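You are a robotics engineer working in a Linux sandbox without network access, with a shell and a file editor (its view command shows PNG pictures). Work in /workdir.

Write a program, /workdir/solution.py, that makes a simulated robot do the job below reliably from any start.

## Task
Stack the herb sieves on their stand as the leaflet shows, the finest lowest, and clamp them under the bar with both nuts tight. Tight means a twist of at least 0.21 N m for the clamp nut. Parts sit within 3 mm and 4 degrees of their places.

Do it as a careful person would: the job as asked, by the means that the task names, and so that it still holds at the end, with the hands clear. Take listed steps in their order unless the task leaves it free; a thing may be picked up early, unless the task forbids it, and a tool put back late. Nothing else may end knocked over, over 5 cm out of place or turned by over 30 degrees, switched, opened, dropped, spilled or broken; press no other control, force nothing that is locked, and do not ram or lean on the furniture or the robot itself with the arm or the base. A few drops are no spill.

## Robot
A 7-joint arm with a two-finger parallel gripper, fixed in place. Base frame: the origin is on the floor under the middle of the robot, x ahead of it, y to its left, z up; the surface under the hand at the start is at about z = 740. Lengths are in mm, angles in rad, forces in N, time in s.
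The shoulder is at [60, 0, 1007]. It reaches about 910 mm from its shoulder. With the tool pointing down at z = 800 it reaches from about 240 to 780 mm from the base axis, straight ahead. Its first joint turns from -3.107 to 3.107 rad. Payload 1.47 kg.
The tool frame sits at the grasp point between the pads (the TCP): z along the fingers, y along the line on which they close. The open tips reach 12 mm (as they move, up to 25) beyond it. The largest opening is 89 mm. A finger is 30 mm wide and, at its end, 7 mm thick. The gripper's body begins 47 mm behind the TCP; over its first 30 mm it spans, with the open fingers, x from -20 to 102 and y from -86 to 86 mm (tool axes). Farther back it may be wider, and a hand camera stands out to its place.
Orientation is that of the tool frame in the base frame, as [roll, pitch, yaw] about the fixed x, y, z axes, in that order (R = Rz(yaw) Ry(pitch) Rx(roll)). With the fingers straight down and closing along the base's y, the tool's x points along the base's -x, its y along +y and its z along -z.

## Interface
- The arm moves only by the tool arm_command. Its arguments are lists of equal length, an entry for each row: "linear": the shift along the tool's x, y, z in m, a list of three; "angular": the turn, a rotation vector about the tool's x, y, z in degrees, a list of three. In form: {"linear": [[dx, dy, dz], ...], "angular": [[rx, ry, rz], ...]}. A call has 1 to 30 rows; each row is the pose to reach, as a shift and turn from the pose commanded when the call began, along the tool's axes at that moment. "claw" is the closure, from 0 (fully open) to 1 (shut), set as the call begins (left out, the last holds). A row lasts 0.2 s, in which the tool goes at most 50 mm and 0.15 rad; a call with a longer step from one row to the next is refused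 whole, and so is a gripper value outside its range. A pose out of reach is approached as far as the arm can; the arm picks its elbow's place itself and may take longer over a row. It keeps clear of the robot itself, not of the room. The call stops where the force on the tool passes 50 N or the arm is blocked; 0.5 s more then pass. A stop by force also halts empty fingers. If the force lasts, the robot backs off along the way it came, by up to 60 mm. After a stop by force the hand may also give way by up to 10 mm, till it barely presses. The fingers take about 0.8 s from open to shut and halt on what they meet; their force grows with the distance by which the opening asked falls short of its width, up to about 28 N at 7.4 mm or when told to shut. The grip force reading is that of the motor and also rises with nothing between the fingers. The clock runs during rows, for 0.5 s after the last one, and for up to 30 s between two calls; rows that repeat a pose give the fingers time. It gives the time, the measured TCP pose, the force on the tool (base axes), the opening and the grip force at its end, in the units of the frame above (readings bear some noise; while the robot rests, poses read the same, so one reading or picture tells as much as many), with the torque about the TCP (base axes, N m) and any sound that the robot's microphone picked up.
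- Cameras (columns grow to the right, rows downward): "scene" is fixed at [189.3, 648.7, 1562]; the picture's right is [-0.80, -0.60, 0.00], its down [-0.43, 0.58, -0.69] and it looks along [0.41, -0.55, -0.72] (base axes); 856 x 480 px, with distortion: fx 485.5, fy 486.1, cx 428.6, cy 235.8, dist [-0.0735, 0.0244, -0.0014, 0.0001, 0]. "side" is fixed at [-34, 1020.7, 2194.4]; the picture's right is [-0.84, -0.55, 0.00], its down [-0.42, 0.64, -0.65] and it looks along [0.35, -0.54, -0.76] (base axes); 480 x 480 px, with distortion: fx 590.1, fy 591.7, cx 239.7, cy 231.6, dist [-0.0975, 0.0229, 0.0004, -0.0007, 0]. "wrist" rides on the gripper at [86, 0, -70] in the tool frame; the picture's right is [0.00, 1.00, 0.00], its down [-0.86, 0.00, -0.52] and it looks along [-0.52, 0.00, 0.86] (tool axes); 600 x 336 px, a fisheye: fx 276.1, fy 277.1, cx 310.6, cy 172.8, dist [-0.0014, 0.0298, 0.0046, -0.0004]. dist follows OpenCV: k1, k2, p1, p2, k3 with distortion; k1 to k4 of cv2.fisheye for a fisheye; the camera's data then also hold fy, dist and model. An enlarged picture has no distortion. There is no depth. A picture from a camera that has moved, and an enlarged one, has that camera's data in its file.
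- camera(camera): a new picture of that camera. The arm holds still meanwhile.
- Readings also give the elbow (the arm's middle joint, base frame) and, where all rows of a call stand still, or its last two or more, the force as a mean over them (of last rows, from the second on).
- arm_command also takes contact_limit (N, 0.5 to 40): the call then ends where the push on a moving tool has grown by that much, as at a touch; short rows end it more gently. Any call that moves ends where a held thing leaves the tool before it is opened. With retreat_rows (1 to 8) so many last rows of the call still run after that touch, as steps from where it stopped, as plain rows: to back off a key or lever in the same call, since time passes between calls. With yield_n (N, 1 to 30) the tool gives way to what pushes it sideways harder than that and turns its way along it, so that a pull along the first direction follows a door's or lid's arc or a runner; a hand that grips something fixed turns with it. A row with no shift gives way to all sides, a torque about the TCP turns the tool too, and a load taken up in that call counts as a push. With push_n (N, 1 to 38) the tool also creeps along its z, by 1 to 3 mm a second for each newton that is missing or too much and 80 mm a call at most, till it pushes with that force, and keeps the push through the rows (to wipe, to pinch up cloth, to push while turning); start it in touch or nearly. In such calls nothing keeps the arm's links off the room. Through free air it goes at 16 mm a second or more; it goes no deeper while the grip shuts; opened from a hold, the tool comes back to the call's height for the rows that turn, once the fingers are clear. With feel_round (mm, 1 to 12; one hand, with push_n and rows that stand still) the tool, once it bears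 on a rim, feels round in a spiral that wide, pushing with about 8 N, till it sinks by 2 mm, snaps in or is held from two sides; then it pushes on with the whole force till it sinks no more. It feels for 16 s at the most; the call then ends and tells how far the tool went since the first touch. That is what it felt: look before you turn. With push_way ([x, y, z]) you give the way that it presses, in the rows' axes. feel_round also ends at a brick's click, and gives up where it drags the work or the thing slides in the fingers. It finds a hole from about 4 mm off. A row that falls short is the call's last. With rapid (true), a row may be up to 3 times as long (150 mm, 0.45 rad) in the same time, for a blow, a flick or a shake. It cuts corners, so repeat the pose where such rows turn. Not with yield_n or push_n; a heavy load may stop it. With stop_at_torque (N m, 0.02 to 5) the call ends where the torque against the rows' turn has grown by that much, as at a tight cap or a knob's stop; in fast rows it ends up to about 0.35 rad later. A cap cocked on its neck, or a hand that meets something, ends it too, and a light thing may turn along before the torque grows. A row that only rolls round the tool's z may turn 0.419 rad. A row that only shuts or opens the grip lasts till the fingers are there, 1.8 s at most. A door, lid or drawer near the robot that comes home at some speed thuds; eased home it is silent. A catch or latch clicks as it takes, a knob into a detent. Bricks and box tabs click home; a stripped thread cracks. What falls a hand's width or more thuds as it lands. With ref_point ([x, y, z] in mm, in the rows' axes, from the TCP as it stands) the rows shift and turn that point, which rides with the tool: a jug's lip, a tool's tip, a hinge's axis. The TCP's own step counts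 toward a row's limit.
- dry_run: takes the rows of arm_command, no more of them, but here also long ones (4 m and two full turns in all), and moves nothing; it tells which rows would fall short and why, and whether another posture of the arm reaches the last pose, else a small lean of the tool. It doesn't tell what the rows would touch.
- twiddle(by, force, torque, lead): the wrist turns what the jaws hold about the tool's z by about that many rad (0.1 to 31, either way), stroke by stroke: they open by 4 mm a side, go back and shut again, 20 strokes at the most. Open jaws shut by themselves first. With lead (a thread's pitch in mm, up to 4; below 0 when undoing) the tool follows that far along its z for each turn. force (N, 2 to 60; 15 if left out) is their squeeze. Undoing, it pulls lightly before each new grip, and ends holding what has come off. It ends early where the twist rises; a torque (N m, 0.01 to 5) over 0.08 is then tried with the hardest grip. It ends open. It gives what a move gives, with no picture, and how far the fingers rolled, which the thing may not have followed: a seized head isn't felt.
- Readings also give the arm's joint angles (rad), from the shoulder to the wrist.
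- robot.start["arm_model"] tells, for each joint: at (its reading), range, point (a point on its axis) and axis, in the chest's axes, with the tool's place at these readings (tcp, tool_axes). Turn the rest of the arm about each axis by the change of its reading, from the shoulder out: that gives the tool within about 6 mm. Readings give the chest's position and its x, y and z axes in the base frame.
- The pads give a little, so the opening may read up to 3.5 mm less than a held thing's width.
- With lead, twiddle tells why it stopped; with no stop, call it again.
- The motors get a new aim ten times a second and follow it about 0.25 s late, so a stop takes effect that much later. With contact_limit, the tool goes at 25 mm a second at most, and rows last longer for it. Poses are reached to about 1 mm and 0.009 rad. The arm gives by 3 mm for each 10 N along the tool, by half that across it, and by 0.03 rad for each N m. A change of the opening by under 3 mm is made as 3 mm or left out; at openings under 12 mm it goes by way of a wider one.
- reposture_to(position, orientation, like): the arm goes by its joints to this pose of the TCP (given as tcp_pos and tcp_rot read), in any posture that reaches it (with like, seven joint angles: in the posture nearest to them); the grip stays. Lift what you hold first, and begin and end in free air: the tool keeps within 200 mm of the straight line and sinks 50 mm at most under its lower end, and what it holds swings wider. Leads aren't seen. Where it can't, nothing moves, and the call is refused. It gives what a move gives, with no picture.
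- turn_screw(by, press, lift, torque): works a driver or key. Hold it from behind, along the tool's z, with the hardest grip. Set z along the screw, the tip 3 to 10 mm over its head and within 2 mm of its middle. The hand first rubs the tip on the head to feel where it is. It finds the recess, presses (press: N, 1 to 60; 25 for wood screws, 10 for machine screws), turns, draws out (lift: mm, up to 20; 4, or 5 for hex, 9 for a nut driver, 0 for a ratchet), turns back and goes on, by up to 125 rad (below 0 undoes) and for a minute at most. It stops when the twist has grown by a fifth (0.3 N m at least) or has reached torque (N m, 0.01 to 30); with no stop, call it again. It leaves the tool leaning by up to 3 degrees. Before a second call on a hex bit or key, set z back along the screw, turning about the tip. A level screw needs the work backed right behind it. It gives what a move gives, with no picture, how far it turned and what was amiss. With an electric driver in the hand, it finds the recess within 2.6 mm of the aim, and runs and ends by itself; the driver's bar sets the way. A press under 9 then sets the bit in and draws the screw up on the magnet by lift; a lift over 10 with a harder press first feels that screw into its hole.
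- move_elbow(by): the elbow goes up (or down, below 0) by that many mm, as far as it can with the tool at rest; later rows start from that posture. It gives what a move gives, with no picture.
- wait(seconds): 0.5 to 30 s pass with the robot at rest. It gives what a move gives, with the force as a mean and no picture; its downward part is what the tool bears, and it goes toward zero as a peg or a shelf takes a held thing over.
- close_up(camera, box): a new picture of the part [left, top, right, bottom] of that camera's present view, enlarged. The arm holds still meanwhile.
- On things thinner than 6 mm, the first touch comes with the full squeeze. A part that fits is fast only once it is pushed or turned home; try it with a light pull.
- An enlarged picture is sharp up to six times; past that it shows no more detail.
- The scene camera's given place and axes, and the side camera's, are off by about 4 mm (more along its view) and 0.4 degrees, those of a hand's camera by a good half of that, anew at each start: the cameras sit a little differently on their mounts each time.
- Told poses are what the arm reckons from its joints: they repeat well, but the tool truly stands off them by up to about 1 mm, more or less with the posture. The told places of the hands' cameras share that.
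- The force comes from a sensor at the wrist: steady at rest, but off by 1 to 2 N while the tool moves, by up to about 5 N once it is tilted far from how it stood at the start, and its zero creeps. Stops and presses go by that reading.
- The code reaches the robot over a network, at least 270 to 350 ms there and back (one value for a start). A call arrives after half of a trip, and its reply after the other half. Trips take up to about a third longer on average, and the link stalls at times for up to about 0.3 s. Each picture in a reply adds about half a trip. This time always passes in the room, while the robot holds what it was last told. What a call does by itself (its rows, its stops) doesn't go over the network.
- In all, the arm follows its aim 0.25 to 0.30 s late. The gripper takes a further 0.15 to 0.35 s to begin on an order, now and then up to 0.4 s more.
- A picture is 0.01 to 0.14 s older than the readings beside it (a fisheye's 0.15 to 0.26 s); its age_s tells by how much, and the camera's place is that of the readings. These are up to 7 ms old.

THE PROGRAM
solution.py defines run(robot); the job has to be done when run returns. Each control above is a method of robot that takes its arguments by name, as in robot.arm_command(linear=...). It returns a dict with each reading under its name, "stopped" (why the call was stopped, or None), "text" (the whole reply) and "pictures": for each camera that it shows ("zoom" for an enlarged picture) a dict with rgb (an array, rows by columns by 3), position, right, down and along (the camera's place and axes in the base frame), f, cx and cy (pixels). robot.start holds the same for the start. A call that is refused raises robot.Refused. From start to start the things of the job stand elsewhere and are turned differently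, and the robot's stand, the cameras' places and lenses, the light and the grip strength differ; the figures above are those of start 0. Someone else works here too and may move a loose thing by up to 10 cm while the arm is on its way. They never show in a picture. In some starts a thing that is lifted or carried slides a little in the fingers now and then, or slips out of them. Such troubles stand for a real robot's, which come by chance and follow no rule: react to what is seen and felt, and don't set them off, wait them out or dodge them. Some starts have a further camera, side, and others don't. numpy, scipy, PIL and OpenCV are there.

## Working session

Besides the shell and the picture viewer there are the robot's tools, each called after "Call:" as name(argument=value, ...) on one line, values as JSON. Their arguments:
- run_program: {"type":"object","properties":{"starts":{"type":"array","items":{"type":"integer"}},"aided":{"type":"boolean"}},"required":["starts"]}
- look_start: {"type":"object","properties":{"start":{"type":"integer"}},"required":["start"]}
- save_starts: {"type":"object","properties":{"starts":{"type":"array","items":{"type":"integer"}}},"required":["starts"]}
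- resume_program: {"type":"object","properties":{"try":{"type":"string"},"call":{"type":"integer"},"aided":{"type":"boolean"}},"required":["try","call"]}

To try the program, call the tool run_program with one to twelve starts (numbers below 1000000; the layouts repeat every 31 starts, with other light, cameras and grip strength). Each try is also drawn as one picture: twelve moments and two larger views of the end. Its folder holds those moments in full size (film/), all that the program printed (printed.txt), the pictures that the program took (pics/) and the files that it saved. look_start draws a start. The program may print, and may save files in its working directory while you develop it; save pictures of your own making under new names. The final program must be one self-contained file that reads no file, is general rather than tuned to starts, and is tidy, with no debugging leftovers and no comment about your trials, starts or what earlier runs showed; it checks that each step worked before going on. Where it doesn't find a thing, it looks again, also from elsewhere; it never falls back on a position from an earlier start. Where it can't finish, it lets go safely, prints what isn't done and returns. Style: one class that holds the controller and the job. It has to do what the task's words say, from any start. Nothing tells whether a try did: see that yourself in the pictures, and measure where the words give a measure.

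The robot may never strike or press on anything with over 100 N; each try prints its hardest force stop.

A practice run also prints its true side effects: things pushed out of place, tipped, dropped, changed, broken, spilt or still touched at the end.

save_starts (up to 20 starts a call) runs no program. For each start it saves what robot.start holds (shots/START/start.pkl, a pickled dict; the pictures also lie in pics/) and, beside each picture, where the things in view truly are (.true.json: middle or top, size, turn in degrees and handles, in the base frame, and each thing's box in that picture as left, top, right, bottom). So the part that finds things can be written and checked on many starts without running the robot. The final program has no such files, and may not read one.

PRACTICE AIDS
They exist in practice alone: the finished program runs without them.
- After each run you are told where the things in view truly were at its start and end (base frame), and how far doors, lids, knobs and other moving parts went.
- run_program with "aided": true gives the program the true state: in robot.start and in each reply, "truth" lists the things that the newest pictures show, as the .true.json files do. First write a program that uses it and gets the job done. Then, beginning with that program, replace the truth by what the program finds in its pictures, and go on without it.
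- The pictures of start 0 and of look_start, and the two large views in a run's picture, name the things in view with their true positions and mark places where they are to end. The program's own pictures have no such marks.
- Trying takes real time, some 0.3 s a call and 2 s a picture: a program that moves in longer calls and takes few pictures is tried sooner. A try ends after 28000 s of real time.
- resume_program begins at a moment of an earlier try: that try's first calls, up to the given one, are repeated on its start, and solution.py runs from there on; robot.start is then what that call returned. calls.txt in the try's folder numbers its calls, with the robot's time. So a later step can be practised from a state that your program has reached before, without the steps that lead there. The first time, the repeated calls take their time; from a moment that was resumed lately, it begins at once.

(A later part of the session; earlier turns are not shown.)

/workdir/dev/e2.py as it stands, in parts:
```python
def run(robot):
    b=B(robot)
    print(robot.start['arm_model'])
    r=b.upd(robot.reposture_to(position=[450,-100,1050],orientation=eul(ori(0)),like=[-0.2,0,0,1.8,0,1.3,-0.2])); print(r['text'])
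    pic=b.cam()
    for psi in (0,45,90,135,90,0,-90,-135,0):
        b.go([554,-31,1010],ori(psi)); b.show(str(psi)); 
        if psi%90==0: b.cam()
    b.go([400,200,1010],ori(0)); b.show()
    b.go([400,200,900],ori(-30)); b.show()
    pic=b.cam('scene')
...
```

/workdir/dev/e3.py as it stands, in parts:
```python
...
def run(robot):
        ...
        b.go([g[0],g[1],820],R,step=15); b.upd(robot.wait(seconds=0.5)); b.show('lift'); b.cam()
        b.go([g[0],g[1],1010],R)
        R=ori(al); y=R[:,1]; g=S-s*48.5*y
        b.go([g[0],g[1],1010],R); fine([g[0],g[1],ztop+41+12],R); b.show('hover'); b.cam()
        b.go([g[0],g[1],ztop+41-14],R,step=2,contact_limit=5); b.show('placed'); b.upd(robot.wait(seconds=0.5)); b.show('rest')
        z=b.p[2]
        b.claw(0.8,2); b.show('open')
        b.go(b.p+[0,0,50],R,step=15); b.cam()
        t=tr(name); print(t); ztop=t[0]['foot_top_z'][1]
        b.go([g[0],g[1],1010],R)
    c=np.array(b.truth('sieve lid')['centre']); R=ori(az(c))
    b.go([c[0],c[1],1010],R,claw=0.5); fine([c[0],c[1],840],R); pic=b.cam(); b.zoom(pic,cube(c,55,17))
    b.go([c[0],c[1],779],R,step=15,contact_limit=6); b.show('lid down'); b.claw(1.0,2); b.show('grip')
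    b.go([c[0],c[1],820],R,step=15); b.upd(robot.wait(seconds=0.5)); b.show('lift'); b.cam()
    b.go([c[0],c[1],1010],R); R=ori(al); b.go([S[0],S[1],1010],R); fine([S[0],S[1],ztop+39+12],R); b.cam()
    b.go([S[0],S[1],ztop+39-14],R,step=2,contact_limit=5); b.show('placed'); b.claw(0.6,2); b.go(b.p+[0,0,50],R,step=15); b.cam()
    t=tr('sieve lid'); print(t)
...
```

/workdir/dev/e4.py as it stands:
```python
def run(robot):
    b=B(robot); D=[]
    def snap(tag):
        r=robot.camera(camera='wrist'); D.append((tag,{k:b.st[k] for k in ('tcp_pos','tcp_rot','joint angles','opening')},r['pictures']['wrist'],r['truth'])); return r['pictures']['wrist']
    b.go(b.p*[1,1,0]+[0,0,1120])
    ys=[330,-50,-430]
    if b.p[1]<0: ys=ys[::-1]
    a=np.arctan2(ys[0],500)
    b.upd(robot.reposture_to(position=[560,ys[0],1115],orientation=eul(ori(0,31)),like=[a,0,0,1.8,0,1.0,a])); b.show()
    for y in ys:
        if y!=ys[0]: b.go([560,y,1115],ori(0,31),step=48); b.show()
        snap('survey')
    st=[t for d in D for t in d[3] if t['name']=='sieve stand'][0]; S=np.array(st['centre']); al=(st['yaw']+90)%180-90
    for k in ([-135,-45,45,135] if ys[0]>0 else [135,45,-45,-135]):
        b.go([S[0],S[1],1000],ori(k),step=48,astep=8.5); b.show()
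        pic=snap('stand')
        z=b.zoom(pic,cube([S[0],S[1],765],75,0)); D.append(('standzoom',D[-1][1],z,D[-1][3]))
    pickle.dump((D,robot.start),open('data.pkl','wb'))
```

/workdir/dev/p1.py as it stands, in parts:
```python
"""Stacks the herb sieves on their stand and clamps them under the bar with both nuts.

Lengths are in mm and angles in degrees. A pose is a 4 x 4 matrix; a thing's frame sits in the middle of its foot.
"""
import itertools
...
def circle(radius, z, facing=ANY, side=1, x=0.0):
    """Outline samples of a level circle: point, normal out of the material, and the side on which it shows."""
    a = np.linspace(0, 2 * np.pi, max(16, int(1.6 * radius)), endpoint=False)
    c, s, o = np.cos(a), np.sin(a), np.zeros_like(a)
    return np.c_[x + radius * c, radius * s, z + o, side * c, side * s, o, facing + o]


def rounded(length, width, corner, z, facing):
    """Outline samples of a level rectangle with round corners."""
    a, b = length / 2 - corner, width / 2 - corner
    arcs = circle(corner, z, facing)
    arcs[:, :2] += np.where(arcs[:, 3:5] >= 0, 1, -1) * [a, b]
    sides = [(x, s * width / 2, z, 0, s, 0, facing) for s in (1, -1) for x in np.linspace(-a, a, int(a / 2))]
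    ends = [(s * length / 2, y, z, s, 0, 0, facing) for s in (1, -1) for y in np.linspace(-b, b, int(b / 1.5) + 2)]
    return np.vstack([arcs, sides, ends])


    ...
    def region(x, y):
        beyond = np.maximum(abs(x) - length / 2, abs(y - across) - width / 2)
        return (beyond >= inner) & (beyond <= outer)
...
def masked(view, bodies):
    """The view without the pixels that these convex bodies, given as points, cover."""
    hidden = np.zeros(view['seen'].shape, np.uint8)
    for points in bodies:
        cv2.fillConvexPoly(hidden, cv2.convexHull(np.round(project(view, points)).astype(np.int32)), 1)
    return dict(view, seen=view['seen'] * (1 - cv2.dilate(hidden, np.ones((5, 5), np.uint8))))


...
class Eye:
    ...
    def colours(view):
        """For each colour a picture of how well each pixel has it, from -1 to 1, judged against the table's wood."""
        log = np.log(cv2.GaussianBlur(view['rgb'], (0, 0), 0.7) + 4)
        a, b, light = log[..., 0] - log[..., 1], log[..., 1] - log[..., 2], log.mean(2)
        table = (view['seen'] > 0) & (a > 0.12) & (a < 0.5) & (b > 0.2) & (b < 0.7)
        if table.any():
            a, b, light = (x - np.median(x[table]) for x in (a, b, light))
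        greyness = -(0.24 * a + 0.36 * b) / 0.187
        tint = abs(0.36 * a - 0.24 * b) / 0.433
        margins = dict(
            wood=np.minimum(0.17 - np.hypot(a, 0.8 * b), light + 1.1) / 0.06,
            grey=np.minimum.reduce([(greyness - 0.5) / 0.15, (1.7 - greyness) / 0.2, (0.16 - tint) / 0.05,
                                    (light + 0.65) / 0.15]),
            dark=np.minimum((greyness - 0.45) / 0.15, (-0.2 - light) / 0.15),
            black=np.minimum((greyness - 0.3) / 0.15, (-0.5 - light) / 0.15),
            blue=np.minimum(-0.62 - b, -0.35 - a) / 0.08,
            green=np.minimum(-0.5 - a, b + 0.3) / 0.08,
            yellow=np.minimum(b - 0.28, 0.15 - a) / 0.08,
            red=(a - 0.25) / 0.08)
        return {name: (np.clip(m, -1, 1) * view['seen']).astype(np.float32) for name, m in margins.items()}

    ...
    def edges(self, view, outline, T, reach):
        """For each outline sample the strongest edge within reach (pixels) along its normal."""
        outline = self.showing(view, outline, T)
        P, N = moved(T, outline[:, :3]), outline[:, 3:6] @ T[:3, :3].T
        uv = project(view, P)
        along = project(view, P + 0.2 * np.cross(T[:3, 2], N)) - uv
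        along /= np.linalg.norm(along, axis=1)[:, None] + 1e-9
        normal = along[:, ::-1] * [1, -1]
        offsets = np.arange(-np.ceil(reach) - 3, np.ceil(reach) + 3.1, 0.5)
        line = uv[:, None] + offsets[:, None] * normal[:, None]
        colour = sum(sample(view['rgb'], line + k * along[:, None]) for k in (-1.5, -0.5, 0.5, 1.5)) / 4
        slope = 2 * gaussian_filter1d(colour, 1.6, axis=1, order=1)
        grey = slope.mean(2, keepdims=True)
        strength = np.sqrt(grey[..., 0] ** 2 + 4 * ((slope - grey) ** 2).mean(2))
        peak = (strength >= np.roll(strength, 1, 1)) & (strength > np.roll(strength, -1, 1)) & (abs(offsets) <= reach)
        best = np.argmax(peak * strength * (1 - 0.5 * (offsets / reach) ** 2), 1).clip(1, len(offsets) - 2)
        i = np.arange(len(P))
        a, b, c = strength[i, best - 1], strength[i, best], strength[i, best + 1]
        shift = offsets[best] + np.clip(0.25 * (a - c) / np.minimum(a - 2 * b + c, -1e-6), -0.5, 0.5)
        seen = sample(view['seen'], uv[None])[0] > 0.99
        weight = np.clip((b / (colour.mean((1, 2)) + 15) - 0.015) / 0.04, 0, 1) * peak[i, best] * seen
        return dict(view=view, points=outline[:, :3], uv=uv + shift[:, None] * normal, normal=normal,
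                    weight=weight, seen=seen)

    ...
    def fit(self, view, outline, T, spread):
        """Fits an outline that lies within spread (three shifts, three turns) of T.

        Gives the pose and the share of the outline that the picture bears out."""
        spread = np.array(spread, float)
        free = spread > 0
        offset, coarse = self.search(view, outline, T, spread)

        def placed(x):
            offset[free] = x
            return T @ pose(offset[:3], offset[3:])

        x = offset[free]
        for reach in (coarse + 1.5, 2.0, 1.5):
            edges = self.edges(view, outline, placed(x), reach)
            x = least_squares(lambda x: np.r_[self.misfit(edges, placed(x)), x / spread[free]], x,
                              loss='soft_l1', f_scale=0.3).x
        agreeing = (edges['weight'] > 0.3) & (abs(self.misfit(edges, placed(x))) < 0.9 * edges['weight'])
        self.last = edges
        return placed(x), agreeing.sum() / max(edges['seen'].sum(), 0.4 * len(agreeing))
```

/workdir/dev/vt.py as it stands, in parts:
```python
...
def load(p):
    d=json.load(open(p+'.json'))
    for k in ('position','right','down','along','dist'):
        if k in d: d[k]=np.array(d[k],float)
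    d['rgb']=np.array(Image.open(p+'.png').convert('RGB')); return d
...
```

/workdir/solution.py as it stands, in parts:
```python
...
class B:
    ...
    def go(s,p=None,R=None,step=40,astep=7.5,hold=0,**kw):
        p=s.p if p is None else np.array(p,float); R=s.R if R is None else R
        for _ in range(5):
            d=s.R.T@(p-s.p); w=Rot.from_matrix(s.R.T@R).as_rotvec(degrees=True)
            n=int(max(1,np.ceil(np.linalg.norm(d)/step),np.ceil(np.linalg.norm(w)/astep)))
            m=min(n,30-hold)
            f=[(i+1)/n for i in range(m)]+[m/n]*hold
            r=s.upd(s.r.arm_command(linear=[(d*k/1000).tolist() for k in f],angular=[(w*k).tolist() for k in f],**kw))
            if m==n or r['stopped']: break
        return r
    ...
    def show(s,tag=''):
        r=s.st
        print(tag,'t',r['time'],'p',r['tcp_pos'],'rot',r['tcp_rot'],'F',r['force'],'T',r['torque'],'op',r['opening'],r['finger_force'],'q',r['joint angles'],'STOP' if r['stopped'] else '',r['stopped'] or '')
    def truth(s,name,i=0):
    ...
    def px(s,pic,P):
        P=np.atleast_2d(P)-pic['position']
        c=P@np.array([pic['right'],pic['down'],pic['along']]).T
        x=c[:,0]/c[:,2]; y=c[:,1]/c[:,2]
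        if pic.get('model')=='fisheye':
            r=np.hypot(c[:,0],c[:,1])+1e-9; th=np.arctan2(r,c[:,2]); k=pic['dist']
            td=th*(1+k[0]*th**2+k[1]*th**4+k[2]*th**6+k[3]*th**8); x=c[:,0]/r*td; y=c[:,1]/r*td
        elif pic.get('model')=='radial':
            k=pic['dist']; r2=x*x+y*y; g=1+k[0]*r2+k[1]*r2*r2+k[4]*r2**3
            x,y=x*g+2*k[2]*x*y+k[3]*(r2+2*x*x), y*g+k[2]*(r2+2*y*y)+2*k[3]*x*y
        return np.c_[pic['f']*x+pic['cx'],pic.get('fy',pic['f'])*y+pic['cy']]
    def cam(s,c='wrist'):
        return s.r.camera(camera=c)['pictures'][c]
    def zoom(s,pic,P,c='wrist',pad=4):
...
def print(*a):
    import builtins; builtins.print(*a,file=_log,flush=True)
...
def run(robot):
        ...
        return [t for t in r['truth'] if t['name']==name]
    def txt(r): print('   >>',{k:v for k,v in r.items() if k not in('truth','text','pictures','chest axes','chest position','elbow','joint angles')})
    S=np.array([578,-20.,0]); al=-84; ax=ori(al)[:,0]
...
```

View /tmp/a.png

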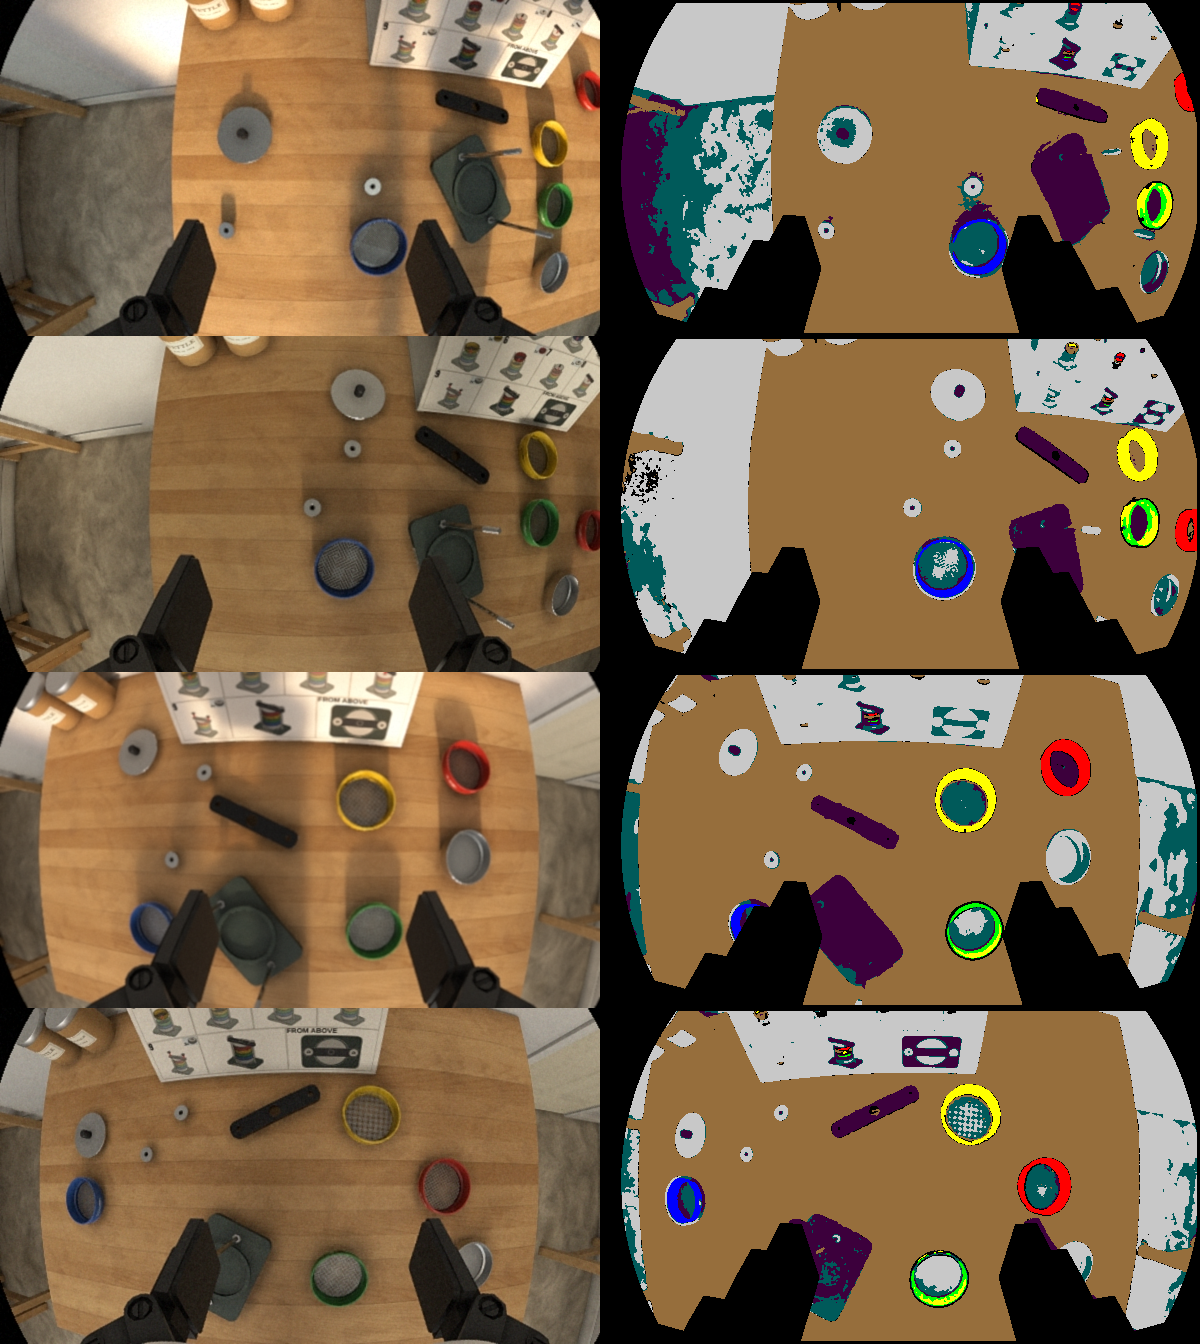

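```bash
cd /workdir; cat > dev/sol.py <<'E'
"""Stacks the herb sieves on their stand and clamps them under the bar with both nuts.

Lengths are in mm and angles in degrees. A pose is a 4 x 4 matrix; a thing's frame sits in the middle of its foot.
"""
import itertools

import cv2
import numpy as np
from numpy.linalg import inv, norm
from scipy.ndimage import gaussian_filter1d
from scipy.optimize import least_squares
from scipy.spatial.transform import Rotation


def pose(position=(0, 0, 0), turn=(0, 0, 0)):
    T = np.eye(4)
    T[:3, :3] = Rotation.from_rotvec(turn, degrees=True).as_matrix()
    T[:3, 3] = position
    return T


def hand(position, yaw, lean=0.0):
    """The tool pointing down, its camera toward yaw and its fingers leaning that way."""
    return pose(position, (0, 0, yaw)) @ pose(turn=(180, 0, 0)) @ pose(turn=(0, lean, 0))


def raised(T, by):
    return pose((0, 0, by)) @ T


def moved(T, points):
    return np.asarray(points, float) @ T[:3, :3].T + T[:3, 3]


def turn_of(T):
    return Rotation.from_matrix(T[:3, :3]).as_rotvec(degrees=True)


def heading(T):
    return np.degrees(np.arctan2(T[1, 0], T[0, 0]))


def slant(T):
    return np.degrees(np.arccos(min(1.0, abs(T[2, 2]))))


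def wrapped(angle):
    return (angle + 180) % 360 - 180


def circle(radius, z, facing=0, side=1, x=0.0):
    """Outline samples of a level circle: point, normal out of the material, and the side on which it shows."""
    a = np.linspace(0, 2 * np.pi, max(16, int(1.6 * radius)), endpoint=False)
    c, s, o = np.cos(a), np.sin(a), np.zeros_like(a)
    return np.c_[x + radius * c, radius * s, z + o, side * c, side * s, o, facing + o]


def rounded(length, width, corner, z, facing):
    """Outline samples of a level rectangle with round corners."""
    a, b = length / 2 - corner, width / 2 - corner
    arcs = circle(corner, z, facing)
    arcs[:, :2] += np.where(arcs[:, 3:5] >= 0, 1, -1) * [a, b]
    sides = [(x, s * width / 2, z, 0, s, 0, facing) for s in (1, -1) for x in np.linspace(-a, a, int(a / 2))]
    ends = [(s * length / 2, y, z, s, 0, 0, facing) for s in (1, -1) for y in np.linspace(-b, b, int(b / 1.5) + 2)]
    return np.vstack([arcs, sides, ends])


def beyond(x, y, length, width, corner):
    """How far a point lies outside a rectangle with round corners (below 0: inside)."""
    u, v = abs(x) - length / 2 + corner, abs(y) - width / 2 + corner
    return np.hypot(np.maximum(u, 0), np.maximum(v, 0)) + np.minimum(np.maximum(u, v), 0) - corner


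def ring(inner, outer):
    return lambda x, y: (np.hypot(x, y) >= inner) & (np.hypot(x, y) <= outer)


def band(length, width, inner, outer, across=0):
    return lambda x, y: abs(beyond(x, y - across, length, width, 0) - (inner + outer) / 2) <= (outer - inner) / 2


def filled(box, step):
    """Points on a box (x from, to, y from, to, z from, to)."""
    axes = [np.linspace(box[i], box[i + 1], int(np.ceil((box[i + 1] - box[i]) / step)) + 1) for i in (0, 2, 4)]
    points = np.stack(np.meshgrid(*axes), -1).reshape(-1, 3)
    return points[((points == points.min(0)) | (points == points.max(0))).any(1)]


def finger_tip(opening):
    return np.sqrt(55 ** 2 - (opening / 2 - 9) ** 2) - 30


def finger_boxes(opening):
    h, tip = opening / 2, finger_tip(opening)
    one = np.array([(-16, 16, h, h + 8, tip - 22, tip), (-16, 16, h, h + 15, tip - 40, tip - 18),
                    (-12, 12, h, h + 28, tip - 58, tip - 38), (-12, 12, h, h + 44, -80, tip - 54)])
    return np.vstack([one, one[:, [0, 1, 3, 2, 4, 5]] * [1, 1, -1, -1, 1, 1]])


def project(view, points):
    """The pixels of points in a picture of the hand's fisheye camera."""
    c = (points - view['T'][:3, 3]) @ view['T'][:3, :3]
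    k = view['dist']
    r = np.hypot(c[..., 0], c[..., 1]) + 1e-9
    t = np.minimum(np.arctan2(r, c[..., 2]), 1.6)
    q = t * t
    g = t * (1 + q * (k[0] + q * (k[1] + q * (k[2] + q * k[3])))) / r
    return np.stack([view['f'] * c[..., 0] * g + view['cx'], view['fy'] * c[..., 1] * g + view['cy']], -1)


def sample(image, uv):
    flat = np.clip(uv, -9, 9999).astype(np.float32).reshape(-1, uv.shape[-2], 2)
    out = cv2.remap(image, flat[..., 0], flat[..., 1], cv2.INTER_LINEAR)
    return out.reshape(uv.shape[:-1] + image.shape[2:])


def masked(view, bodies):
    """The view without the pixels that these convex bodies, given as points, cover."""
    hidden = np.zeros(view['seen'].shape, np.uint8)
    for points in bodies:
        cv2.fillConvexPoly(hidden, cv2.convexHull(np.round(project(view, points)).astype(np.int32)), 1)
    return dict(view, seen=view['seen'] * (1 - cv2.dilate(hidden, np.ones((5, 5), np.uint8))))


TABLE = 740.0
SIEVES = ('blue', 'green', 'yellow', 'red')
CUPS = ('pan',) + SIEVES
ROD, ROD_TOP = 70.0, 185.0
TIGHT = 0.32
# Height of each part's foot over the table once it is seated, in the leaflet's order.
SEAT = dict(pan=19.0, blue=45.0, green=71.0, yellow=97.0, red=123.0, lid=149.5, bar=160.0, nut=182.0)
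# Length, width, corner radius and height.
SIZE = dict({cup: (100, 100, 50, 33) for cup in CUPS}, lid=(100, 100, 50, 11), bar=(172, 32, 12, 15),
            nut=(30, 30, 15, 16), stand=(184, 124, 16, 18))
# Width between the pads, opening on the way in, and height of the finger ends over the part's foot.
GRIP = dict({cup: (5.2, 22, 16.5) for cup in CUPS}, lid=(18, 44, 14.5), bar=(32, 56, 4), nut=(29.6, 52, 4))
WALL = 48.7
HAND_BOXES = [(-24, 24, -52, 52, -85, -47), (-40, 40, -52, 52, -150, -85), (-46, 46, -46, 46, -290, -150),
              (78, 110, -15, 15, -98, -64), (36, 100, -10, 10, -150, -95), (-66, -30, -24, 24, -145, -88)]
ARM_REACH, TOOL_LENGTH, WRIST_OFFSET = 637.0, 247.0, 76.0

FAR, ANY, NEAR = -1, 0, 1
CUP_OUTLINE = np.vstack([circle(50, 33, FAR), circle(47.6, 33, FAR, -1), circle(50, 7, NEAR)])
OUTLINE = dict(
    {cup: CUP_OUTLINE for cup in CUPS},
    lid=np.vstack([circle(49.6, 10.5), circle(8.6, 33, FAR), circle(9, 10.5, NEAR)]),
    bar=np.vstack([rounded(172, 32, 12, 15, FAR), rounded(172, 32, 12, 0, NEAR)]),
    nut=np.vstack([circle(14.3, 16), circle(4.85, 16, ANY, -1)]),
    stand=np.vstack([rounded(184, 124, 16, 17.3, FAR), circle(47.1, 25.6, FAR, -1), circle(53.6, 25.6, FAR)]))
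TIPS = [circle(3, ROD_TOP, x=x) for x in (ROD, -ROD)]
# What things look like from above: regions at a height, each with a colour that it has (1) or lacks (-1).
PATTERN = dict(
    stand=[('dark', 1, 17, band(184, 124, -99, -6)), ('dark', -1, 10, band(184, 124, 12, 24))],
    leaflet=[('grey', 1, 0, band(420, 40, -99, 0, -24)), ('wood', 1, 0, band(420, 24, -99, 0, 16)),
             ('wood', 1, 0, lambda x, y: (abs(abs(x) - 235) < 14) & (abs(y) < 14))],
    **{colour: [(colour, 1, 33, ring(44, 49)), (colour, 1, 12, ring(43, 49)), (colour, -1, 20, ring(66, 74))]
       for colour in SIEVES},
    lid=[('black', 1, 22, ring(0, 6)), ('metal', 1, 10, ring(26, 45)), ('metal', -1, 10, ring(56, 64))],
    bar=[('black', 1, 15, band(172, 32, -99, -4)), ('black', -1, 8, band(172, 32, 10, 18))],
    pan=[('metal', 1, 33, ring(0, 14)), ('metal', 1, 33, ring(14, 45)), ('metal', -1, 25, ring(62, 70))],
    nut=[('grey', 1, 16, ring(7, 12)), ('grey', -1, 16, ring(20, 28))])
CELL = 3.0
MAP_X, MAP_Y = np.mgrid[200:1000:CELL, -750:750:CELL]


class SieveStacker:
    """Finds the parts with the hand's camera, stacks them on the stand and tightens the nuts."""

    def __init__(self, robot):
        self.robot = robot
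        self.state = robot.start
        self.shoulder = np.add(robot.start['chest position'], robot.start['arm_model']['point'][0])
        self.mount = inv(self.tool) @ self.camera_pose(robot.start['pictures']['wrist'])
        self.fix = np.eye(4)
        self.body = np.vstack([filled(box, 14) for box in HAND_BOXES])
        self.stand = self.leaflet = self.held = self.in_hand = None
        self.loose = []
        self.stacked = []
        self.nuts = {}

    # ---------------------------------------------------------------- moving

    @property
    def tool(self):
        return pose(self.state['tcp_pos'], Rotation.from_euler('xyz', self.state['tcp_rot']).as_rotvec(degrees=True))

    def call(self, control, **arguments):
        self.state = getattr(self.robot, control)(**arguments)
        return not self.state['stopped']

    def bearing(self, T):
        return np.degrees(np.arctan2(*(T[:3, 3] - self.shoulder)[1::-1]))

    def roll(self, T):
        """How far the last joint has to turn the camera away from facing outward."""
        return wrapped(heading(T) - self.bearing(T))

    def follow(self, poses, rows=30, **options):
        """Goes through these tool poses, one a row. False if a call was stopped."""
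        for first in range(0, len(poses), rows):
            steps = [inv(self.tool) @ T for T in poses[first:first + rows]]
            if not self.call('arm_command', linear=[(T[:3, 3] / 1000).tolist() for T in steps],
                             angular=[turn_of(T).tolist() for T in steps], **options):
                return False
        return True

    def line(self, start, goal, step, swing):
        """Poses on the straight way, at most step and swing apart, rolling the way that the last joint allows."""
        roll = self.roll(goal) - self.roll(start)
        yaw = roll + self.bearing(goal) - self.bearing(start)
        lean = turn_of(inv(pose(turn=(0, 0, yaw)) @ start) @ goal)
        shift = goal[:3, 3] - start[:3, 3]
        count = int(max(norm(shift) / step, (abs(yaw) + norm(lean)) / swing)) + 1
        return [pose(start[:3, 3] + k * shift, (0, 0, k * yaw)) @ pose(-start[:3, 3]) @ start @ pose(turn=k * lean)
                for k in np.linspace(0, 1, count + 1)[1:]]

    def move(self, goal, **options):
        poses = self.line(self.tool, goal, *((30, 7) if self.held else (45, 8)))
        return self.follow(poses, rows=22, **options)

    def settle(self, goal):
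        """Moves, and takes out what the arm has left of the way."""
        for _ in range(3):
            if not self.move(goal):
                return False
            error = inv(self.tool) @ goal
            if norm(error[:3, 3]) < 0.35 and norm(turn_of(error)) < 0.25:
                break
        return True

    def feel(self, goal, limit, step=5.0):
        """Moves slowly toward goal. True if it touched something on the way."""
        return not self.follow(self.line(self.tool, goal, step, 3), contact_limit=limit)

    def set_fingers(self, opening):
        self.follow([self.tool] * 2, claw=float(np.clip(1 - opening / 89, 0, 1)))

    def holding(self):
        return self.held is not None and abs(self.state['opening'] - GRIP[self.held][0]) < 3.5

    def wrist(self, T):
        """Where the arm's wrist stands when it is as near to the shoulder as it can be."""
        back = T[:3, 3] - TOOL_LENGTH * T[:3, 2]
        across = np.cross(T[:3, 2], np.cross(self.shoulder - back, T[:3, 2]))
        return back + WRIST_OFFSET * across / norm(across)

    def reachable(self, T):
        return norm(self.wrist(T) - self.shoulder) < ARM_REACH and abs(self.roll(T)) < 155

    def obstacles(self, without=None):
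        """The things on the table as upright prisms: a pose and a size each."""
        things = [thing for thing in self.loose if thing is not without] + [('stand', self.stand)]
        things += [(kind, self.seat(kind)) for kind in self.stacked]
        prisms = [(T, SIZE[kind]) for kind, T in things] + [(T, (18, 18, 9, 33)) for kind, T in things if kind == 'lid']
        prisms += [(self.stand @ pose((x, 0, 0)), (8, 8, 4, ROD_TOP)) for x in (ROD, -ROD)]
        return prisms + [(self.seat('nut', x), SIZE['nut']) for x in self.nuts]

    def gaps(self, points, without=None):
        """How far each point is from the nearest thing on the table."""
        gaps = np.full(len(points), 200.0)
        for T, size in self.obstacles(without):
            x, y, z = moved(inv(T), points).T
            gaps = np.minimum(gaps, np.maximum(beyond(x, y, *size[:3]), z - size[3]))
        if self.leaflet is not None:
            x, y, z = moved(inv(self.leaflet), points).T
            gaps = np.minimum(gaps, np.maximum.reduce([abs(x) - 235, 0.9 * (y + z / 2), z - 270]))
        return gaps

    @staticmethod
    def hull(kind):
        length, width, corner, height = SIZE[kind]
        return np.vstack([rounded(length, width, corner, z, ANY)[:, :3] for z in (0, height)])

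    def clearance(self, poses, opening, without=None):
        """The least gap that hand, forearm and held part keep to the things on the table at these tool poses."""
        points = [self.body] + [filled(box, 9) for box in finger_boxes(opening)]
        if self.held:
            points.append(moved(self.in_hand, self.hull(self.held)))
        points = np.vstack([moved(T, np.vstack(points)) for T in poses])
        arm = np.vstack([np.linspace(self.wrist(T), self.shoulder, 20)[:10] for T in poses])
        return min(self.gaps(points[points[:, 2] < TABLE + 300], without).min(initial=200),
                   self.gaps(arm, without).min() - 50)

    def crossing(self, start, goal):
        """The lowest height at which the tool can go level from over start to over goal, or None."""
        for z in np.arange(max(start[2, 3], goal[2, 3]), TABLE + 380, 20):
            poses = self.line(raised(start, z - start[2, 3]), raised(goal, z - goal[2, 3]), 18, 9)
            if all(map(self.reachable, poses)) and self.clearance(poses, self.state['opening']) > 10:
                return z
        return None

    def travel(self, *goals):
        """Goes over the things on the table to the best of these poses, up, across and down, as low as it can."""
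        start, routes = self.tool, []
        for goal in filter(self.reachable, goals):
            aside = goal[:3, 1] * [1, 1, 0]
            inward = (self.shoulder - start[:3, 3]) * [0.25, 0.25, 0]
            for via in ([], [pose(140 * aside) @ goal], [pose(-140 * aside) @ goal], [pose(inward) @ start]):
                stops = [start] + via + [goal]
                heights = [self.crossing(a, b) for a, b in zip(stops, stops[1:])]
                if None not in heights:
                    routes.append((max(heights) + 25 * len(via) + 0.15 * abs(self.roll(goal)), stops, heights))
                    if not via and heights[0] < max(start[2, 3], goal[2, 3]) + 25:
                        break
        if not routes:
            raise RuntimeError('there is no free way for the arm')
        _, stops, heights = min(routes, key=lambda route: route[0])
        corners = [raised(T, z - T[2, 3]) for a, b, z in zip(stops, stops[1:], heights) for T in (a, b)]
        for corner in corners + [stops[-1]]:
            if norm(corner - self.tool) > 1.0 and not self.move(corner):
                return False
        return True

    def rise(self):
        """Takes the empty hand straight up, out of the way of everything."""
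        start = self.tool
        goal = raised(start, max(0, TABLE + 290 - start[2, 3]))
        self.move(raised(start, min(50, goal[2, 3] - start[2, 3])))
        while norm(self.wrist(goal) - self.shoulder) > ARM_REACH:
            goal = pose((self.shoulder - goal[:3, 3]) * [0.02, 0.02, 0]) @ goal
        self.move(goal)

    def swing_to(self, goal):
        """Takes the empty hand to a high pose, with the elbow straight up."""
        if self.tool[2, 3] < TABLE + 285:
            self.rise()
        like = np.radians([self.bearing(goal), 0, 0, 100, 0, 60, -self.roll(goal)])
        try:
            self.call('reposture_to', position=goal[:3, 3].tolist(), like=like.tolist(),
                      orientation=Rotation.from_matrix(goal[:3, :3]).as_euler('xyz').tolist())
        except self.robot.Refused:
            self.move(goal)

    # ---------------------------------------------------------------- seeing

    @staticmethod
    def camera_pose(picture):
        T = np.eye(4)
        T[:3] = np.transpose([picture['right'], picture['down'], picture['along'], picture['position']])
        return T

    def look(self):
        return self.view_of(self.robot.camera(camera='wrist')['pictures']['wrist'])

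    def view_of(self, picture):
        """A picture of the hand's camera with its corrected pose, its colours, and the fingers masked out."""
        told = self.camera_pose(picture)
        rows, cols = np.indices(picture['rgb'].shape[:2])
        seen = (np.hypot(cols - picture['cx'], rows - picture['cy']) < 1.05 * picture['f']).astype(np.float32)
        seen[:3] = seen[-3:] = seen[:, :3] = seen[:, -3:] = 0
        view = dict(picture, rgb=picture['rgb'].astype(np.float32), told=told, T=told @ self.fix, seen=seen,
                    tool=told @ inv(self.mount))
        view = masked(view, [moved(view['tool'], filled(box, 15)) for box in finger_boxes(self.state['opening'])])
        return dict(view, colours=self.colours(view))

    @staticmethod
    def colours(view):
        """For each colour a picture of how well each pixel has it, from -1 to 1, judged against the table's wood."""
        log = np.log(cv2.GaussianBlur(view['rgb'], (0, 0), 0.7) + 4)
        a, b, light = log[..., 0] - log[..., 1], log[..., 1] - log[..., 2], log.mean(2)
        table = (view['seen'] > 0) & (a > 0.14) & (a < 0.5) & (b > 0.22) & (b < 0.7)
        if table.any():
            a, b, light = (x - np.median(x[table]) for x in (a, b, light))
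        greyness, tint = -(0.24 * a + 0.36 * b) / 0.187, abs(0.36 * a - 0.24 * b) / 0.433
        neutral = np.minimum.reduce([(greyness - 0.5) / 0.15, (1.8 - greyness) / 0.2, (0.17 - tint) / 0.05])
        margins = dict(
            wood=np.minimum(0.17 - np.hypot(a, 0.8 * b), light + 1.1) / 0.06,
            grey=np.minimum(neutral, (light + 0.55) / 0.15),
            metal=np.minimum(neutral, (light + 0.95) / 0.15),
            dark=np.minimum((greyness - 0.45) / 0.15, (-0.15 - light) / 0.15),
            black=np.minimum((greyness - 0.3) / 0.15, (-0.5 - light) / 0.15),
            blue=np.minimum(-0.55 - b, -0.3 - a) / 0.08,
            green=np.minimum(-0.42 - a, b + 0.3) / 0.08,
            yellow=np.minimum.reduce([b - 0.25, 0.15 - a, a + 0.33]) / 0.08,
            red=(a - 0.25) / 0.08)
        return {name: (np.clip(margin, -1, 1) * view['seen']).astype(np.float32) for name, margin in margins.items()}

    @staticmethod
    def candidates(view, kind):
        """The places on the table that match a thing's pattern, best first, each with its score."""
        maps = [sample(view['colours'][colour], project(view, np.dstack([MAP_X, MAP_Y, 0 * MAP_X + TABLE + z]))) * sign
                for colour, sign, z, _ in PATTERN[kind]]
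        yaws, half = dict(bar=(range(0, 180, 6), 108), stand=(range(0, 180, 6), 147),
                          leaflet=(range(60, 121, 3), 255)).get(kind, ([0], 75))
        u, v = np.mgrid[-half:half + 1:CELL, -half:half + 1:CELL]
        scores = []
        for yaw in np.radians(yaws):
            x, y = np.cos(yaw) * u + np.sin(yaw) * v, np.cos(yaw) * v - np.sin(yaw) * u
            kernels = [region(x, y) / region(x, y).sum() for *_, region in PATTERN[kind]]
            parts = [cv2.filter2D(m, -1, k, borderType=cv2.BORDER_CONSTANT) for m, k in zip(maps, kernels)]
            scores.append((np.mean(parts, 0) + np.min(parts, 0)) / 2)
        score, turn = np.max(scores, 0), np.argmax(scores, 0)
        found = []
        while score.max() > 0.3 and len(found) < 8:
            cell = np.unravel_index(score.argmax(), score.shape)
            found.append((score[cell], pose((MAP_X[cell], MAP_Y[cell], TABLE), (0, 0, yaws[turn[cell]]))))
            score[np.hypot(MAP_X - MAP_X[cell], MAP_Y - MAP_Y[cell]) < (28 if kind == 'nut' else 70)] = -1
        return found

    @staticmethod
    def showing(view, outline, T):
        """The samples of an outline that the thing's own body leaves in sight."""
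        toward = ((moved(inv(T), view['T'][:3, 3]) - outline[:, :3]) * outline[:, 3:6]).sum(1)
        return outline[toward * outline[:, 6] >= 0]

    def edges(self, view, outline, T, reach):
        """For each outline sample the strongest edge within reach (pixels) along its normal."""
        outline = self.showing(view, outline, T)
        points, normals = moved(T, outline[:, :3]), outline[:, 3:6] @ T[:3, :3].T
        uv = project(view, points)
        along = project(view, points + 0.2 * np.cross(T[:3, 2], normals)) - uv
        along /= norm(along, axis=1)[:, None] + 1e-9
        normal = along[:, ::-1] * [1, -1]
        offsets = np.arange(-np.ceil(reach) - 3, np.ceil(reach) + 3.1, 0.5)
        line = uv[:, None] + offsets[:, None] * normal[:, None]
        colour = sum(sample(view['rgb'], line + k * along[:, None]) for k in (-1.5, -0.5, 0.5, 1.5)) / 4
        slope = 2 * gaussian_filter1d(colour, 1.6, axis=1, order=1)
        grey = slope.mean(2, keepdims=True)
        strength = np.sqrt(grey[..., 0] ** 2 + 4 * ((slope - grey) ** 2).mean(2))
        peak = (strength >= np.roll(strength, 1, 1)) & (strength > np.roll(strength, -1, 1)) & (abs(offsets) <= reach)
        best = np.argmax(peak * strength * (1 - 0.5 * (offsets / reach) ** 2), 1).clip(1, len(offsets) - 2)
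        i = np.arange(len(uv))
        a, b, c = strength[i, best - 1], strength[i, best], strength[i, best + 1]
        shift = offsets[best] + np.clip(0.25 * (a - c) / np.minimum(a - 2 * b + c, -1e-6), -0.5, 0.5)
        seen = sample(view['seen'], uv[None])[0] > 0.99
        weight = np.clip((b / (colour.mean((1, 2)) + 15) - 0.015) / 0.04, 0, 1) * peak[i, best] * seen
        return dict(view=view, points=outline[:, :3], uv=uv + shift[:, None] * normal, normal=normal,
                    weight=weight, seen=seen)

    @staticmethod
    def misfit(edges, T, fix=None):
        view = edges['view'] if fix is None else dict(edges['view'], T=edges['view']['told'] @ fix)
        return ((project(view, moved(T, edges['points'])) - edges['uv']) * edges['normal']).sum(1) * edges['weight']

    def search(self, view, outline, T, spread):
        """Tries a grid of poses round T. Gives the offset that lies best on the picture's edges, and the grid's step."""
        outline = self.showing(view, outline, T)
        pixel = norm(moved(T, outline[:, :3].mean(0)) - view['T'][:3, 3]) / view['f']
        lever = np.repeat([1, np.radians(norm(outline[:, :2], axis=1).max())], 3)
        step = pixel
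        while np.prod(2 * np.floor(spread * lever / step) + 1) > 3000:
            step *= 1.1
        grid = np.array(list(itertools.product(*[np.arange(-n, n + 1) * step / k
                                                 for n, k in zip(np.floor(spread * lever / step), lever)])))
        log = np.log(cv2.GaussianBlur(view['rgb'], (0, 0), 0.8) + 15)
        gy, gx = np.gradient(2 * log - log.mean(2, keepdims=True), axis=(0, 1))
        lie = np.dstack([(gy * gy - gx * gx).mean(2), -2 * (gx * gy).mean(2)])
        lie *= (view['seen'] / ((gx * gx + gy * gy).mean(2) + 0.06 ** 2))[..., None]
        lie = cv2.GaussianBlur(lie, (0, 0), 0.5 * step / pixel)
        turns = Rotation.from_rotvec(grid[:, 3:], degrees=True).as_matrix().transpose(0, 2, 1)
        ahead = outline[:, :3] + 0.2 * np.cross([0, 0, 1], outline[:, 3:6])
        uv, uv2 = (project(view, moved(T, p @ turns + grid[:, None, :3])) for p in (outline[:, :3], ahead))
        angle = 2 * np.arctan2(uv2[..., 1] - uv[..., 1], uv2[..., 0] - uv[..., 0])
        score = (sample(lie, uv) * np.dstack([np.cos(angle), np.sin(angle)])).sum(2).mean(1)
        return grid[score.argmax()], step / pixel

    def fit(self, view, outline, T, spread):
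        """Fits an outline that lies within spread (three shifts, three turns) of T.

        Gives the pose and the share of the outline that the picture bears out."""
        spread = np.array(spread, float)
        free = spread > 0
        offset, coarse = self.search(view, outline, T, spread)

        def placed(x):
            offset[free] = x
            return T @ pose(offset[:3], offset[3:])

        x = offset[free]
        for reach in (0.7 * coarse + 1.5, 2.0, 1.5):
            edges = self.edges(view, outline, placed(x), reach)
            x = least_squares(lambda x: np.r_[self.misfit(edges, placed(x)), x / spread[free]], x,
                              loss='soft_l1', f_scale=0.3).x
        agreeing = (edges['weight'] > 0.3) & (abs(self.misfit(edges, placed(x))) < 0.9 * edges['weight'])
        return placed(x), agreeing.sum() / max(edges['seen'].sum(), 0.35 * len(agreeing))

    def detect(self, views, kinds):
        """Looks for these kinds of things on the table and notes where they are. Gives the kinds that it saw."""
        seen = []
        for kind in [kind for kind in PATTERN if kind in kinds]:
            found = []
            for view in views:
                for score, T in self.candidates(view, kind):
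                    if kind == 'leaflet':
                        found.append((score, T))
                    elif kind == 'stand' or self.vacant(T, kind):
                        T, share = self.fit(view, OUTLINE[kind], T, (12, 12, 0, 0, 0, 5 * (kind in ('bar', 'stand'))))
                        if share > (0.75 if kind in ('nut', 'lid') else 0.45):
                            found.append((score + share - norm(T[:2, 3] - view['T'][:2, 3]) / 1000, T))
            found = [T for _, T in sorted(found, key=lambda entry: -entry[0])]
            if not found:
                continue
            seen.append(kind)
            if kind in ('stand', 'leaflet'):
                setattr(self, kind, found[0])
                continue
            kept = []
            for T in found + [T for other, T in self.loose if other == kind]:
                if len(kept) < self.wanted(kind) and all(norm(T[:2, 3] - K[:2, 3]) > 26 for K in kept):
                    kept.append(T)
            self.loose = [thing for thing in self.loose if thing[0] != kind] + [(kind, T) for T in kept]
        return seen

    def vacant(self, T, kind):
        """Whether no thing of another kind is known to stand at this place."""
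        others = [thing for thing in self.loose + [('stand', self.stand)] if thing[0] != kind and thing[1] is not None]
        if self.leaflet is not None:
            x, y, _ = moved(inv(self.leaflet), T[:3, 3])
            if abs(x) < 200 and y < 0:
                return False
        return all(beyond(*moved(inv(K), T[:3, 3])[:2], *SIZE[other][:3]) > 6 for other, K in others)

    def wanted(self, kind):
        return 2 - len(self.nuts) if kind == 'nut' else int(kind not in self.stacked)

    def missing(self):
        kinds = [kind for kind, _ in self.loose]
        return [kind for kind in SEAT if kinds.count(kind) < self.wanted(kind)] + ['stand'] * (self.stand is None)

    def survey(self):
        """Looks the whole table over, and from further places while something is missing."""
        self.loose = []
        side = 1 if self.tool[1, 3] > 0 else -1
        views = []
        for x, lean, places in ((560, 31, (380, 0, -400)), (400, 25, (-250, 200)), (600, 40, (220, -220))):
            for y in places:
                self.swing_to(hand((x, side * y, TABLE + 375), 0, lean))
                views.append(self.look())
            self.detect(views, self.missing() + ['leaflet'] * (self.leaflet is None))
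            if not self.missing():
                return
        if self.stand is None:
            raise RuntimeError('the stand is not to be seen')

    def calibrate(self):
        """Finds the camera's true place on the hand from four views of the stand, taken from all sides."""
        self.swing_to(hand((*self.stand[:2, 3], TABLE + 300), self.bearing(self.stand) - 135))
        found = []
        for roll in (-135, -45, 45, 135):
            self.move(hand((*self.stand[:2, 3], TABLE + 265), self.bearing(self.stand) + roll))
            view = self.look()
            T, share = self.fit(view, OUTLINE['stand'], self.stand, (16, 16, 0, 0, 0, 3))
            if share < 0.5:
                return False
            found.append(self.edges(view, OUTLINE['stand'], T, 2.0))
            for tip in TIPS:
                at, share = self.fit(view, tip, T, (5, 5, 0, 0, 0, 0))
                if share > 0.6:
                    found.append(self.edges(view, tip, at, 1.5))
        start, views = self.stand, list({id(edges['view']): edges['view'] for edges in found}.values())
        x, doubt = np.zeros(12), np.array([3, 3, 3, 0.3, 0.3, 0.3, 20, 20, 0.3, 0.15, 0.15, 5])
        for _ in range(3):
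            x = least_squares(lambda x: np.concatenate([self.misfit(edges, start @ pose(x[6:9], x[9:]),
                                                                    pose(x[:3], x[3:6])) for edges in found] + [x / doubt]),
                              x, loss='soft_l1', f_scale=0.3).x
            self.fix, self.stand = pose(x[:3], x[3:6]), start @ pose(x[6:9], x[9:])
            found = [self.edges(dict(view, T=view['told'] @ self.fix), np.vstack([OUTLINE['stand']] + TIPS),
                                self.stand, 1.5) for view in views]
        return True

    def seat(self, kind, x=0.0):
        return self.stand @ pose((x, 0, SEAT[kind]))

    def see_stand(self, view):
        """Measures the stand again by what the stack, the rods and the held part leave of it in sight."""
        near = [moved(view['tool'] @ self.in_hand, self.hull(self.held))] if self.held else []
        near += [moved(self.seat('nut', x), self.hull('nut')) for x in self.nuts]
        stack = [moved(self.seat(kind), self.hull(kind)) for kind in self.stacked]
        rods = [moved(self.stand, filled((x - 4, x + 4, -4, 4, z, z + 40), 40))
                for x in (ROD, -ROD) for z in (25, 65, 105, 145)]
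        T, share = self.fit(masked(view, near + stack + rods), OUTLINE['stand'], self.stand, (4, 4, 0, 0, 0, 1.5))
        if share > 0.45:
            self.stand = T
        return share > 0.45

    def see_held(self, view):
        """Measures how the held part sits in the fingers."""
        spread = (8, 0.5, 8, 1, 8, 1 if self.held == 'bar' else 0)
        T, share = self.fit(view, OUTLINE[self.held], view['tool'] @ self.in_hand, spread)
        if share > 0.45:
            self.in_hand = inv(view['tool']) @ T
        return share > 0.45

    # ---------------------------------------------------------------- handling

    def locate(self, kind):
        """Looks down on a loose part of this kind, and searches the table if it has gone. Gives its entry."""
        for _ in range(3):
            things = [thing for thing in self.loose if thing[0] == kind]
            if things:
                way = things[0][1][:3, 3] - self.shoulder
                place = self.shoulder[:2] + way[:2] * np.clip(norm(way[:2]) - 70, 330, 590) / norm(way[:2])
                self.swing_to(hand((*place, TABLE + 320), self.bearing(things[0][1]), 31))
                if self.detect([self.look()], [kind]):
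                    return next(thing for thing in self.loose if thing[0] == kind)
            self.survey()
        raise RuntimeError(f'the {kind} part is not to be seen')

    def grips(self, kind, T):
        """All the ways to take a part: the tool's pose, and whether the part can go to the stand in that grip."""
        width, _, height = GRIP[kind]
        yaws = (0, 180) if kind == 'bar' else np.arange(0, 360, 15) + self.bearing(T) - heading(T)
        spots = [(0, WALL), (0, -WALL)] if kind in CUPS else [(0, 0), (40, 0), (-40, 0)] if kind == 'bar' else [(0, 0)]
        for yaw, spot, lean in itertools.product(yaws, spots, (0, 15, 25, 35, 45, 55)):
            end = (*spot, height + 15 * np.sin(np.radians(lean)) - lean / 30)
            tool = T @ pose(turn=(0, 0, yaw)) @ hand(end, 0, lean) @ pose((min(lean / 3, 10), 0, -finger_tip(width)))
            yield raised(tool, -min(lean / 3, 10) * np.sin(np.radians(lean))), lean + abs(spot[0]) / 4

    def plan_grip(self, thing):
        """The grip that leans least and keeps the hand farthest from other things."""
        kind, T = thing
        best = None
        for tool, awkward in self.grips(kind, T):
            cost = 12 * (awkward > 0) + awkward / 3 + abs(self.roll(tool)) / 60
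            if (best is None or cost < best[0]) and self.reachable(tool) and self.reachable(raised(tool, 55)):
                gap = self.clearance([tool], GRIP[kind][1], without=thing)
                cost += max(0, 30 - gap) / 4 + 3 * max(0, 9 - gap)
                if gap > 0 and (best is None or cost < best[0]):
                    best = cost, tool, awkward == 0
        if best is None:
            raise RuntimeError(f'the hand cannot get at the {kind} part')
        return best[1:]

    def pick(self, thing, tool):
        """Takes a part, looking on the way down and before closing whether it is still there."""
        kind, T = thing
        self.set_fingers(GRIP[kind][1])
        height = 50 - GRIP[kind][2]
        if not self.travel(raised(tool, height)):
            return False
        for down in (False, True):
            if down and self.feel(tool, 5):
                return False
            seen, share = self.fit(self.look(), OUTLINE[kind], T, (8, 8, 0, 0, 0, 3 * (kind == 'bar')))
            if share < 0.5 or (down and norm(seen[:2, 3] - T[:2, 3]) > 4):
                return False
            tool, T = seen @ inv(T) @ tool, seen
            self.move(raised(tool, 0 if down else height))
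        self.set_fingers(0)
        self.held = kind
        if not self.holding():
            return False
        self.loose = [other for other in self.loose if other is not thing]
        self.in_hand = inv(tool) @ T
        if kind != 'bar':
            self.in_hand = self.in_hand @ pose(turn=(0, 0, heading(tool) - heading(T)))
        return self.move(raised(self.tool, 48)) and self.holding()

    def let_go(self):
        """Opens the fingers a little and takes them straight up."""
        if self.held:
            self.set_fingers(GRIP[self.held][0] + 13)
        self.held = None
        self.move(raised(self.tool, 40))

    def set_down(self):
        """Stands the held part on a free spot of the table that is easy to reach."""
        kind, here = self.held, self.tool @ self.in_hand
        spots = []
        for turn, radius in itertools.product(range(-40, 41, 4), range(400, 661, 20)):
            way = self.bearing(here) + turn
            if abs(way) <= max(abs(self.bearing(here)), 30):
                T = pose((*self.shoulder[:2], TABLE), (0, 0, way)) @ pose((radius, 0, 0), (0, 0, self.roll(here)))
                gap = self.gaps(moved(T, np.vstack([self.hull(kind), [0, 0, 0]]))).min()
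                spots.append((norm(T[:2, 3] - here[:2, 3]) + 8 * max(0, 50 - gap), T))
        for _, T in sorted(spots, key=lambda spot: spot[0]):
            tool = T @ inv(self.in_hand)
            if self.reachable(tool) and self.clearance([tool], GRIP[kind][1]) > 8:
                if self.travel(raised(tool, 48)) and self.move(raised(tool, 18)):
                    self.feel(raised(tool, -6), 4, 2.5)
                self.loose.insert(0, (kind, T))
                return
        raise RuntimeError(f'there is no free spot for the {kind} part')

    def fetch(self, kind):
        """Takes a part in the grip that suits the stand; one that lies awkwardly is first brought nearer."""
        for _ in range(8):
            thing = self.locate(kind)
            tool, plain = self.plan_grip(thing)
            if self.pick(thing, tool):
                if plain:
                    return
                self.set_down()
            self.let_go()
        raise RuntimeError(f'the {kind} part could not be picked up')

    def lower(self, x=0.0):
        """Carries the held part over the stand and lowers it into its seat. True if it went home."""
        kind = self.held
        depth = dict(bar=ROD_TOP - SEAT['bar'], nut=ROD_TOP - SEAT['nut']).get(kind, 7)
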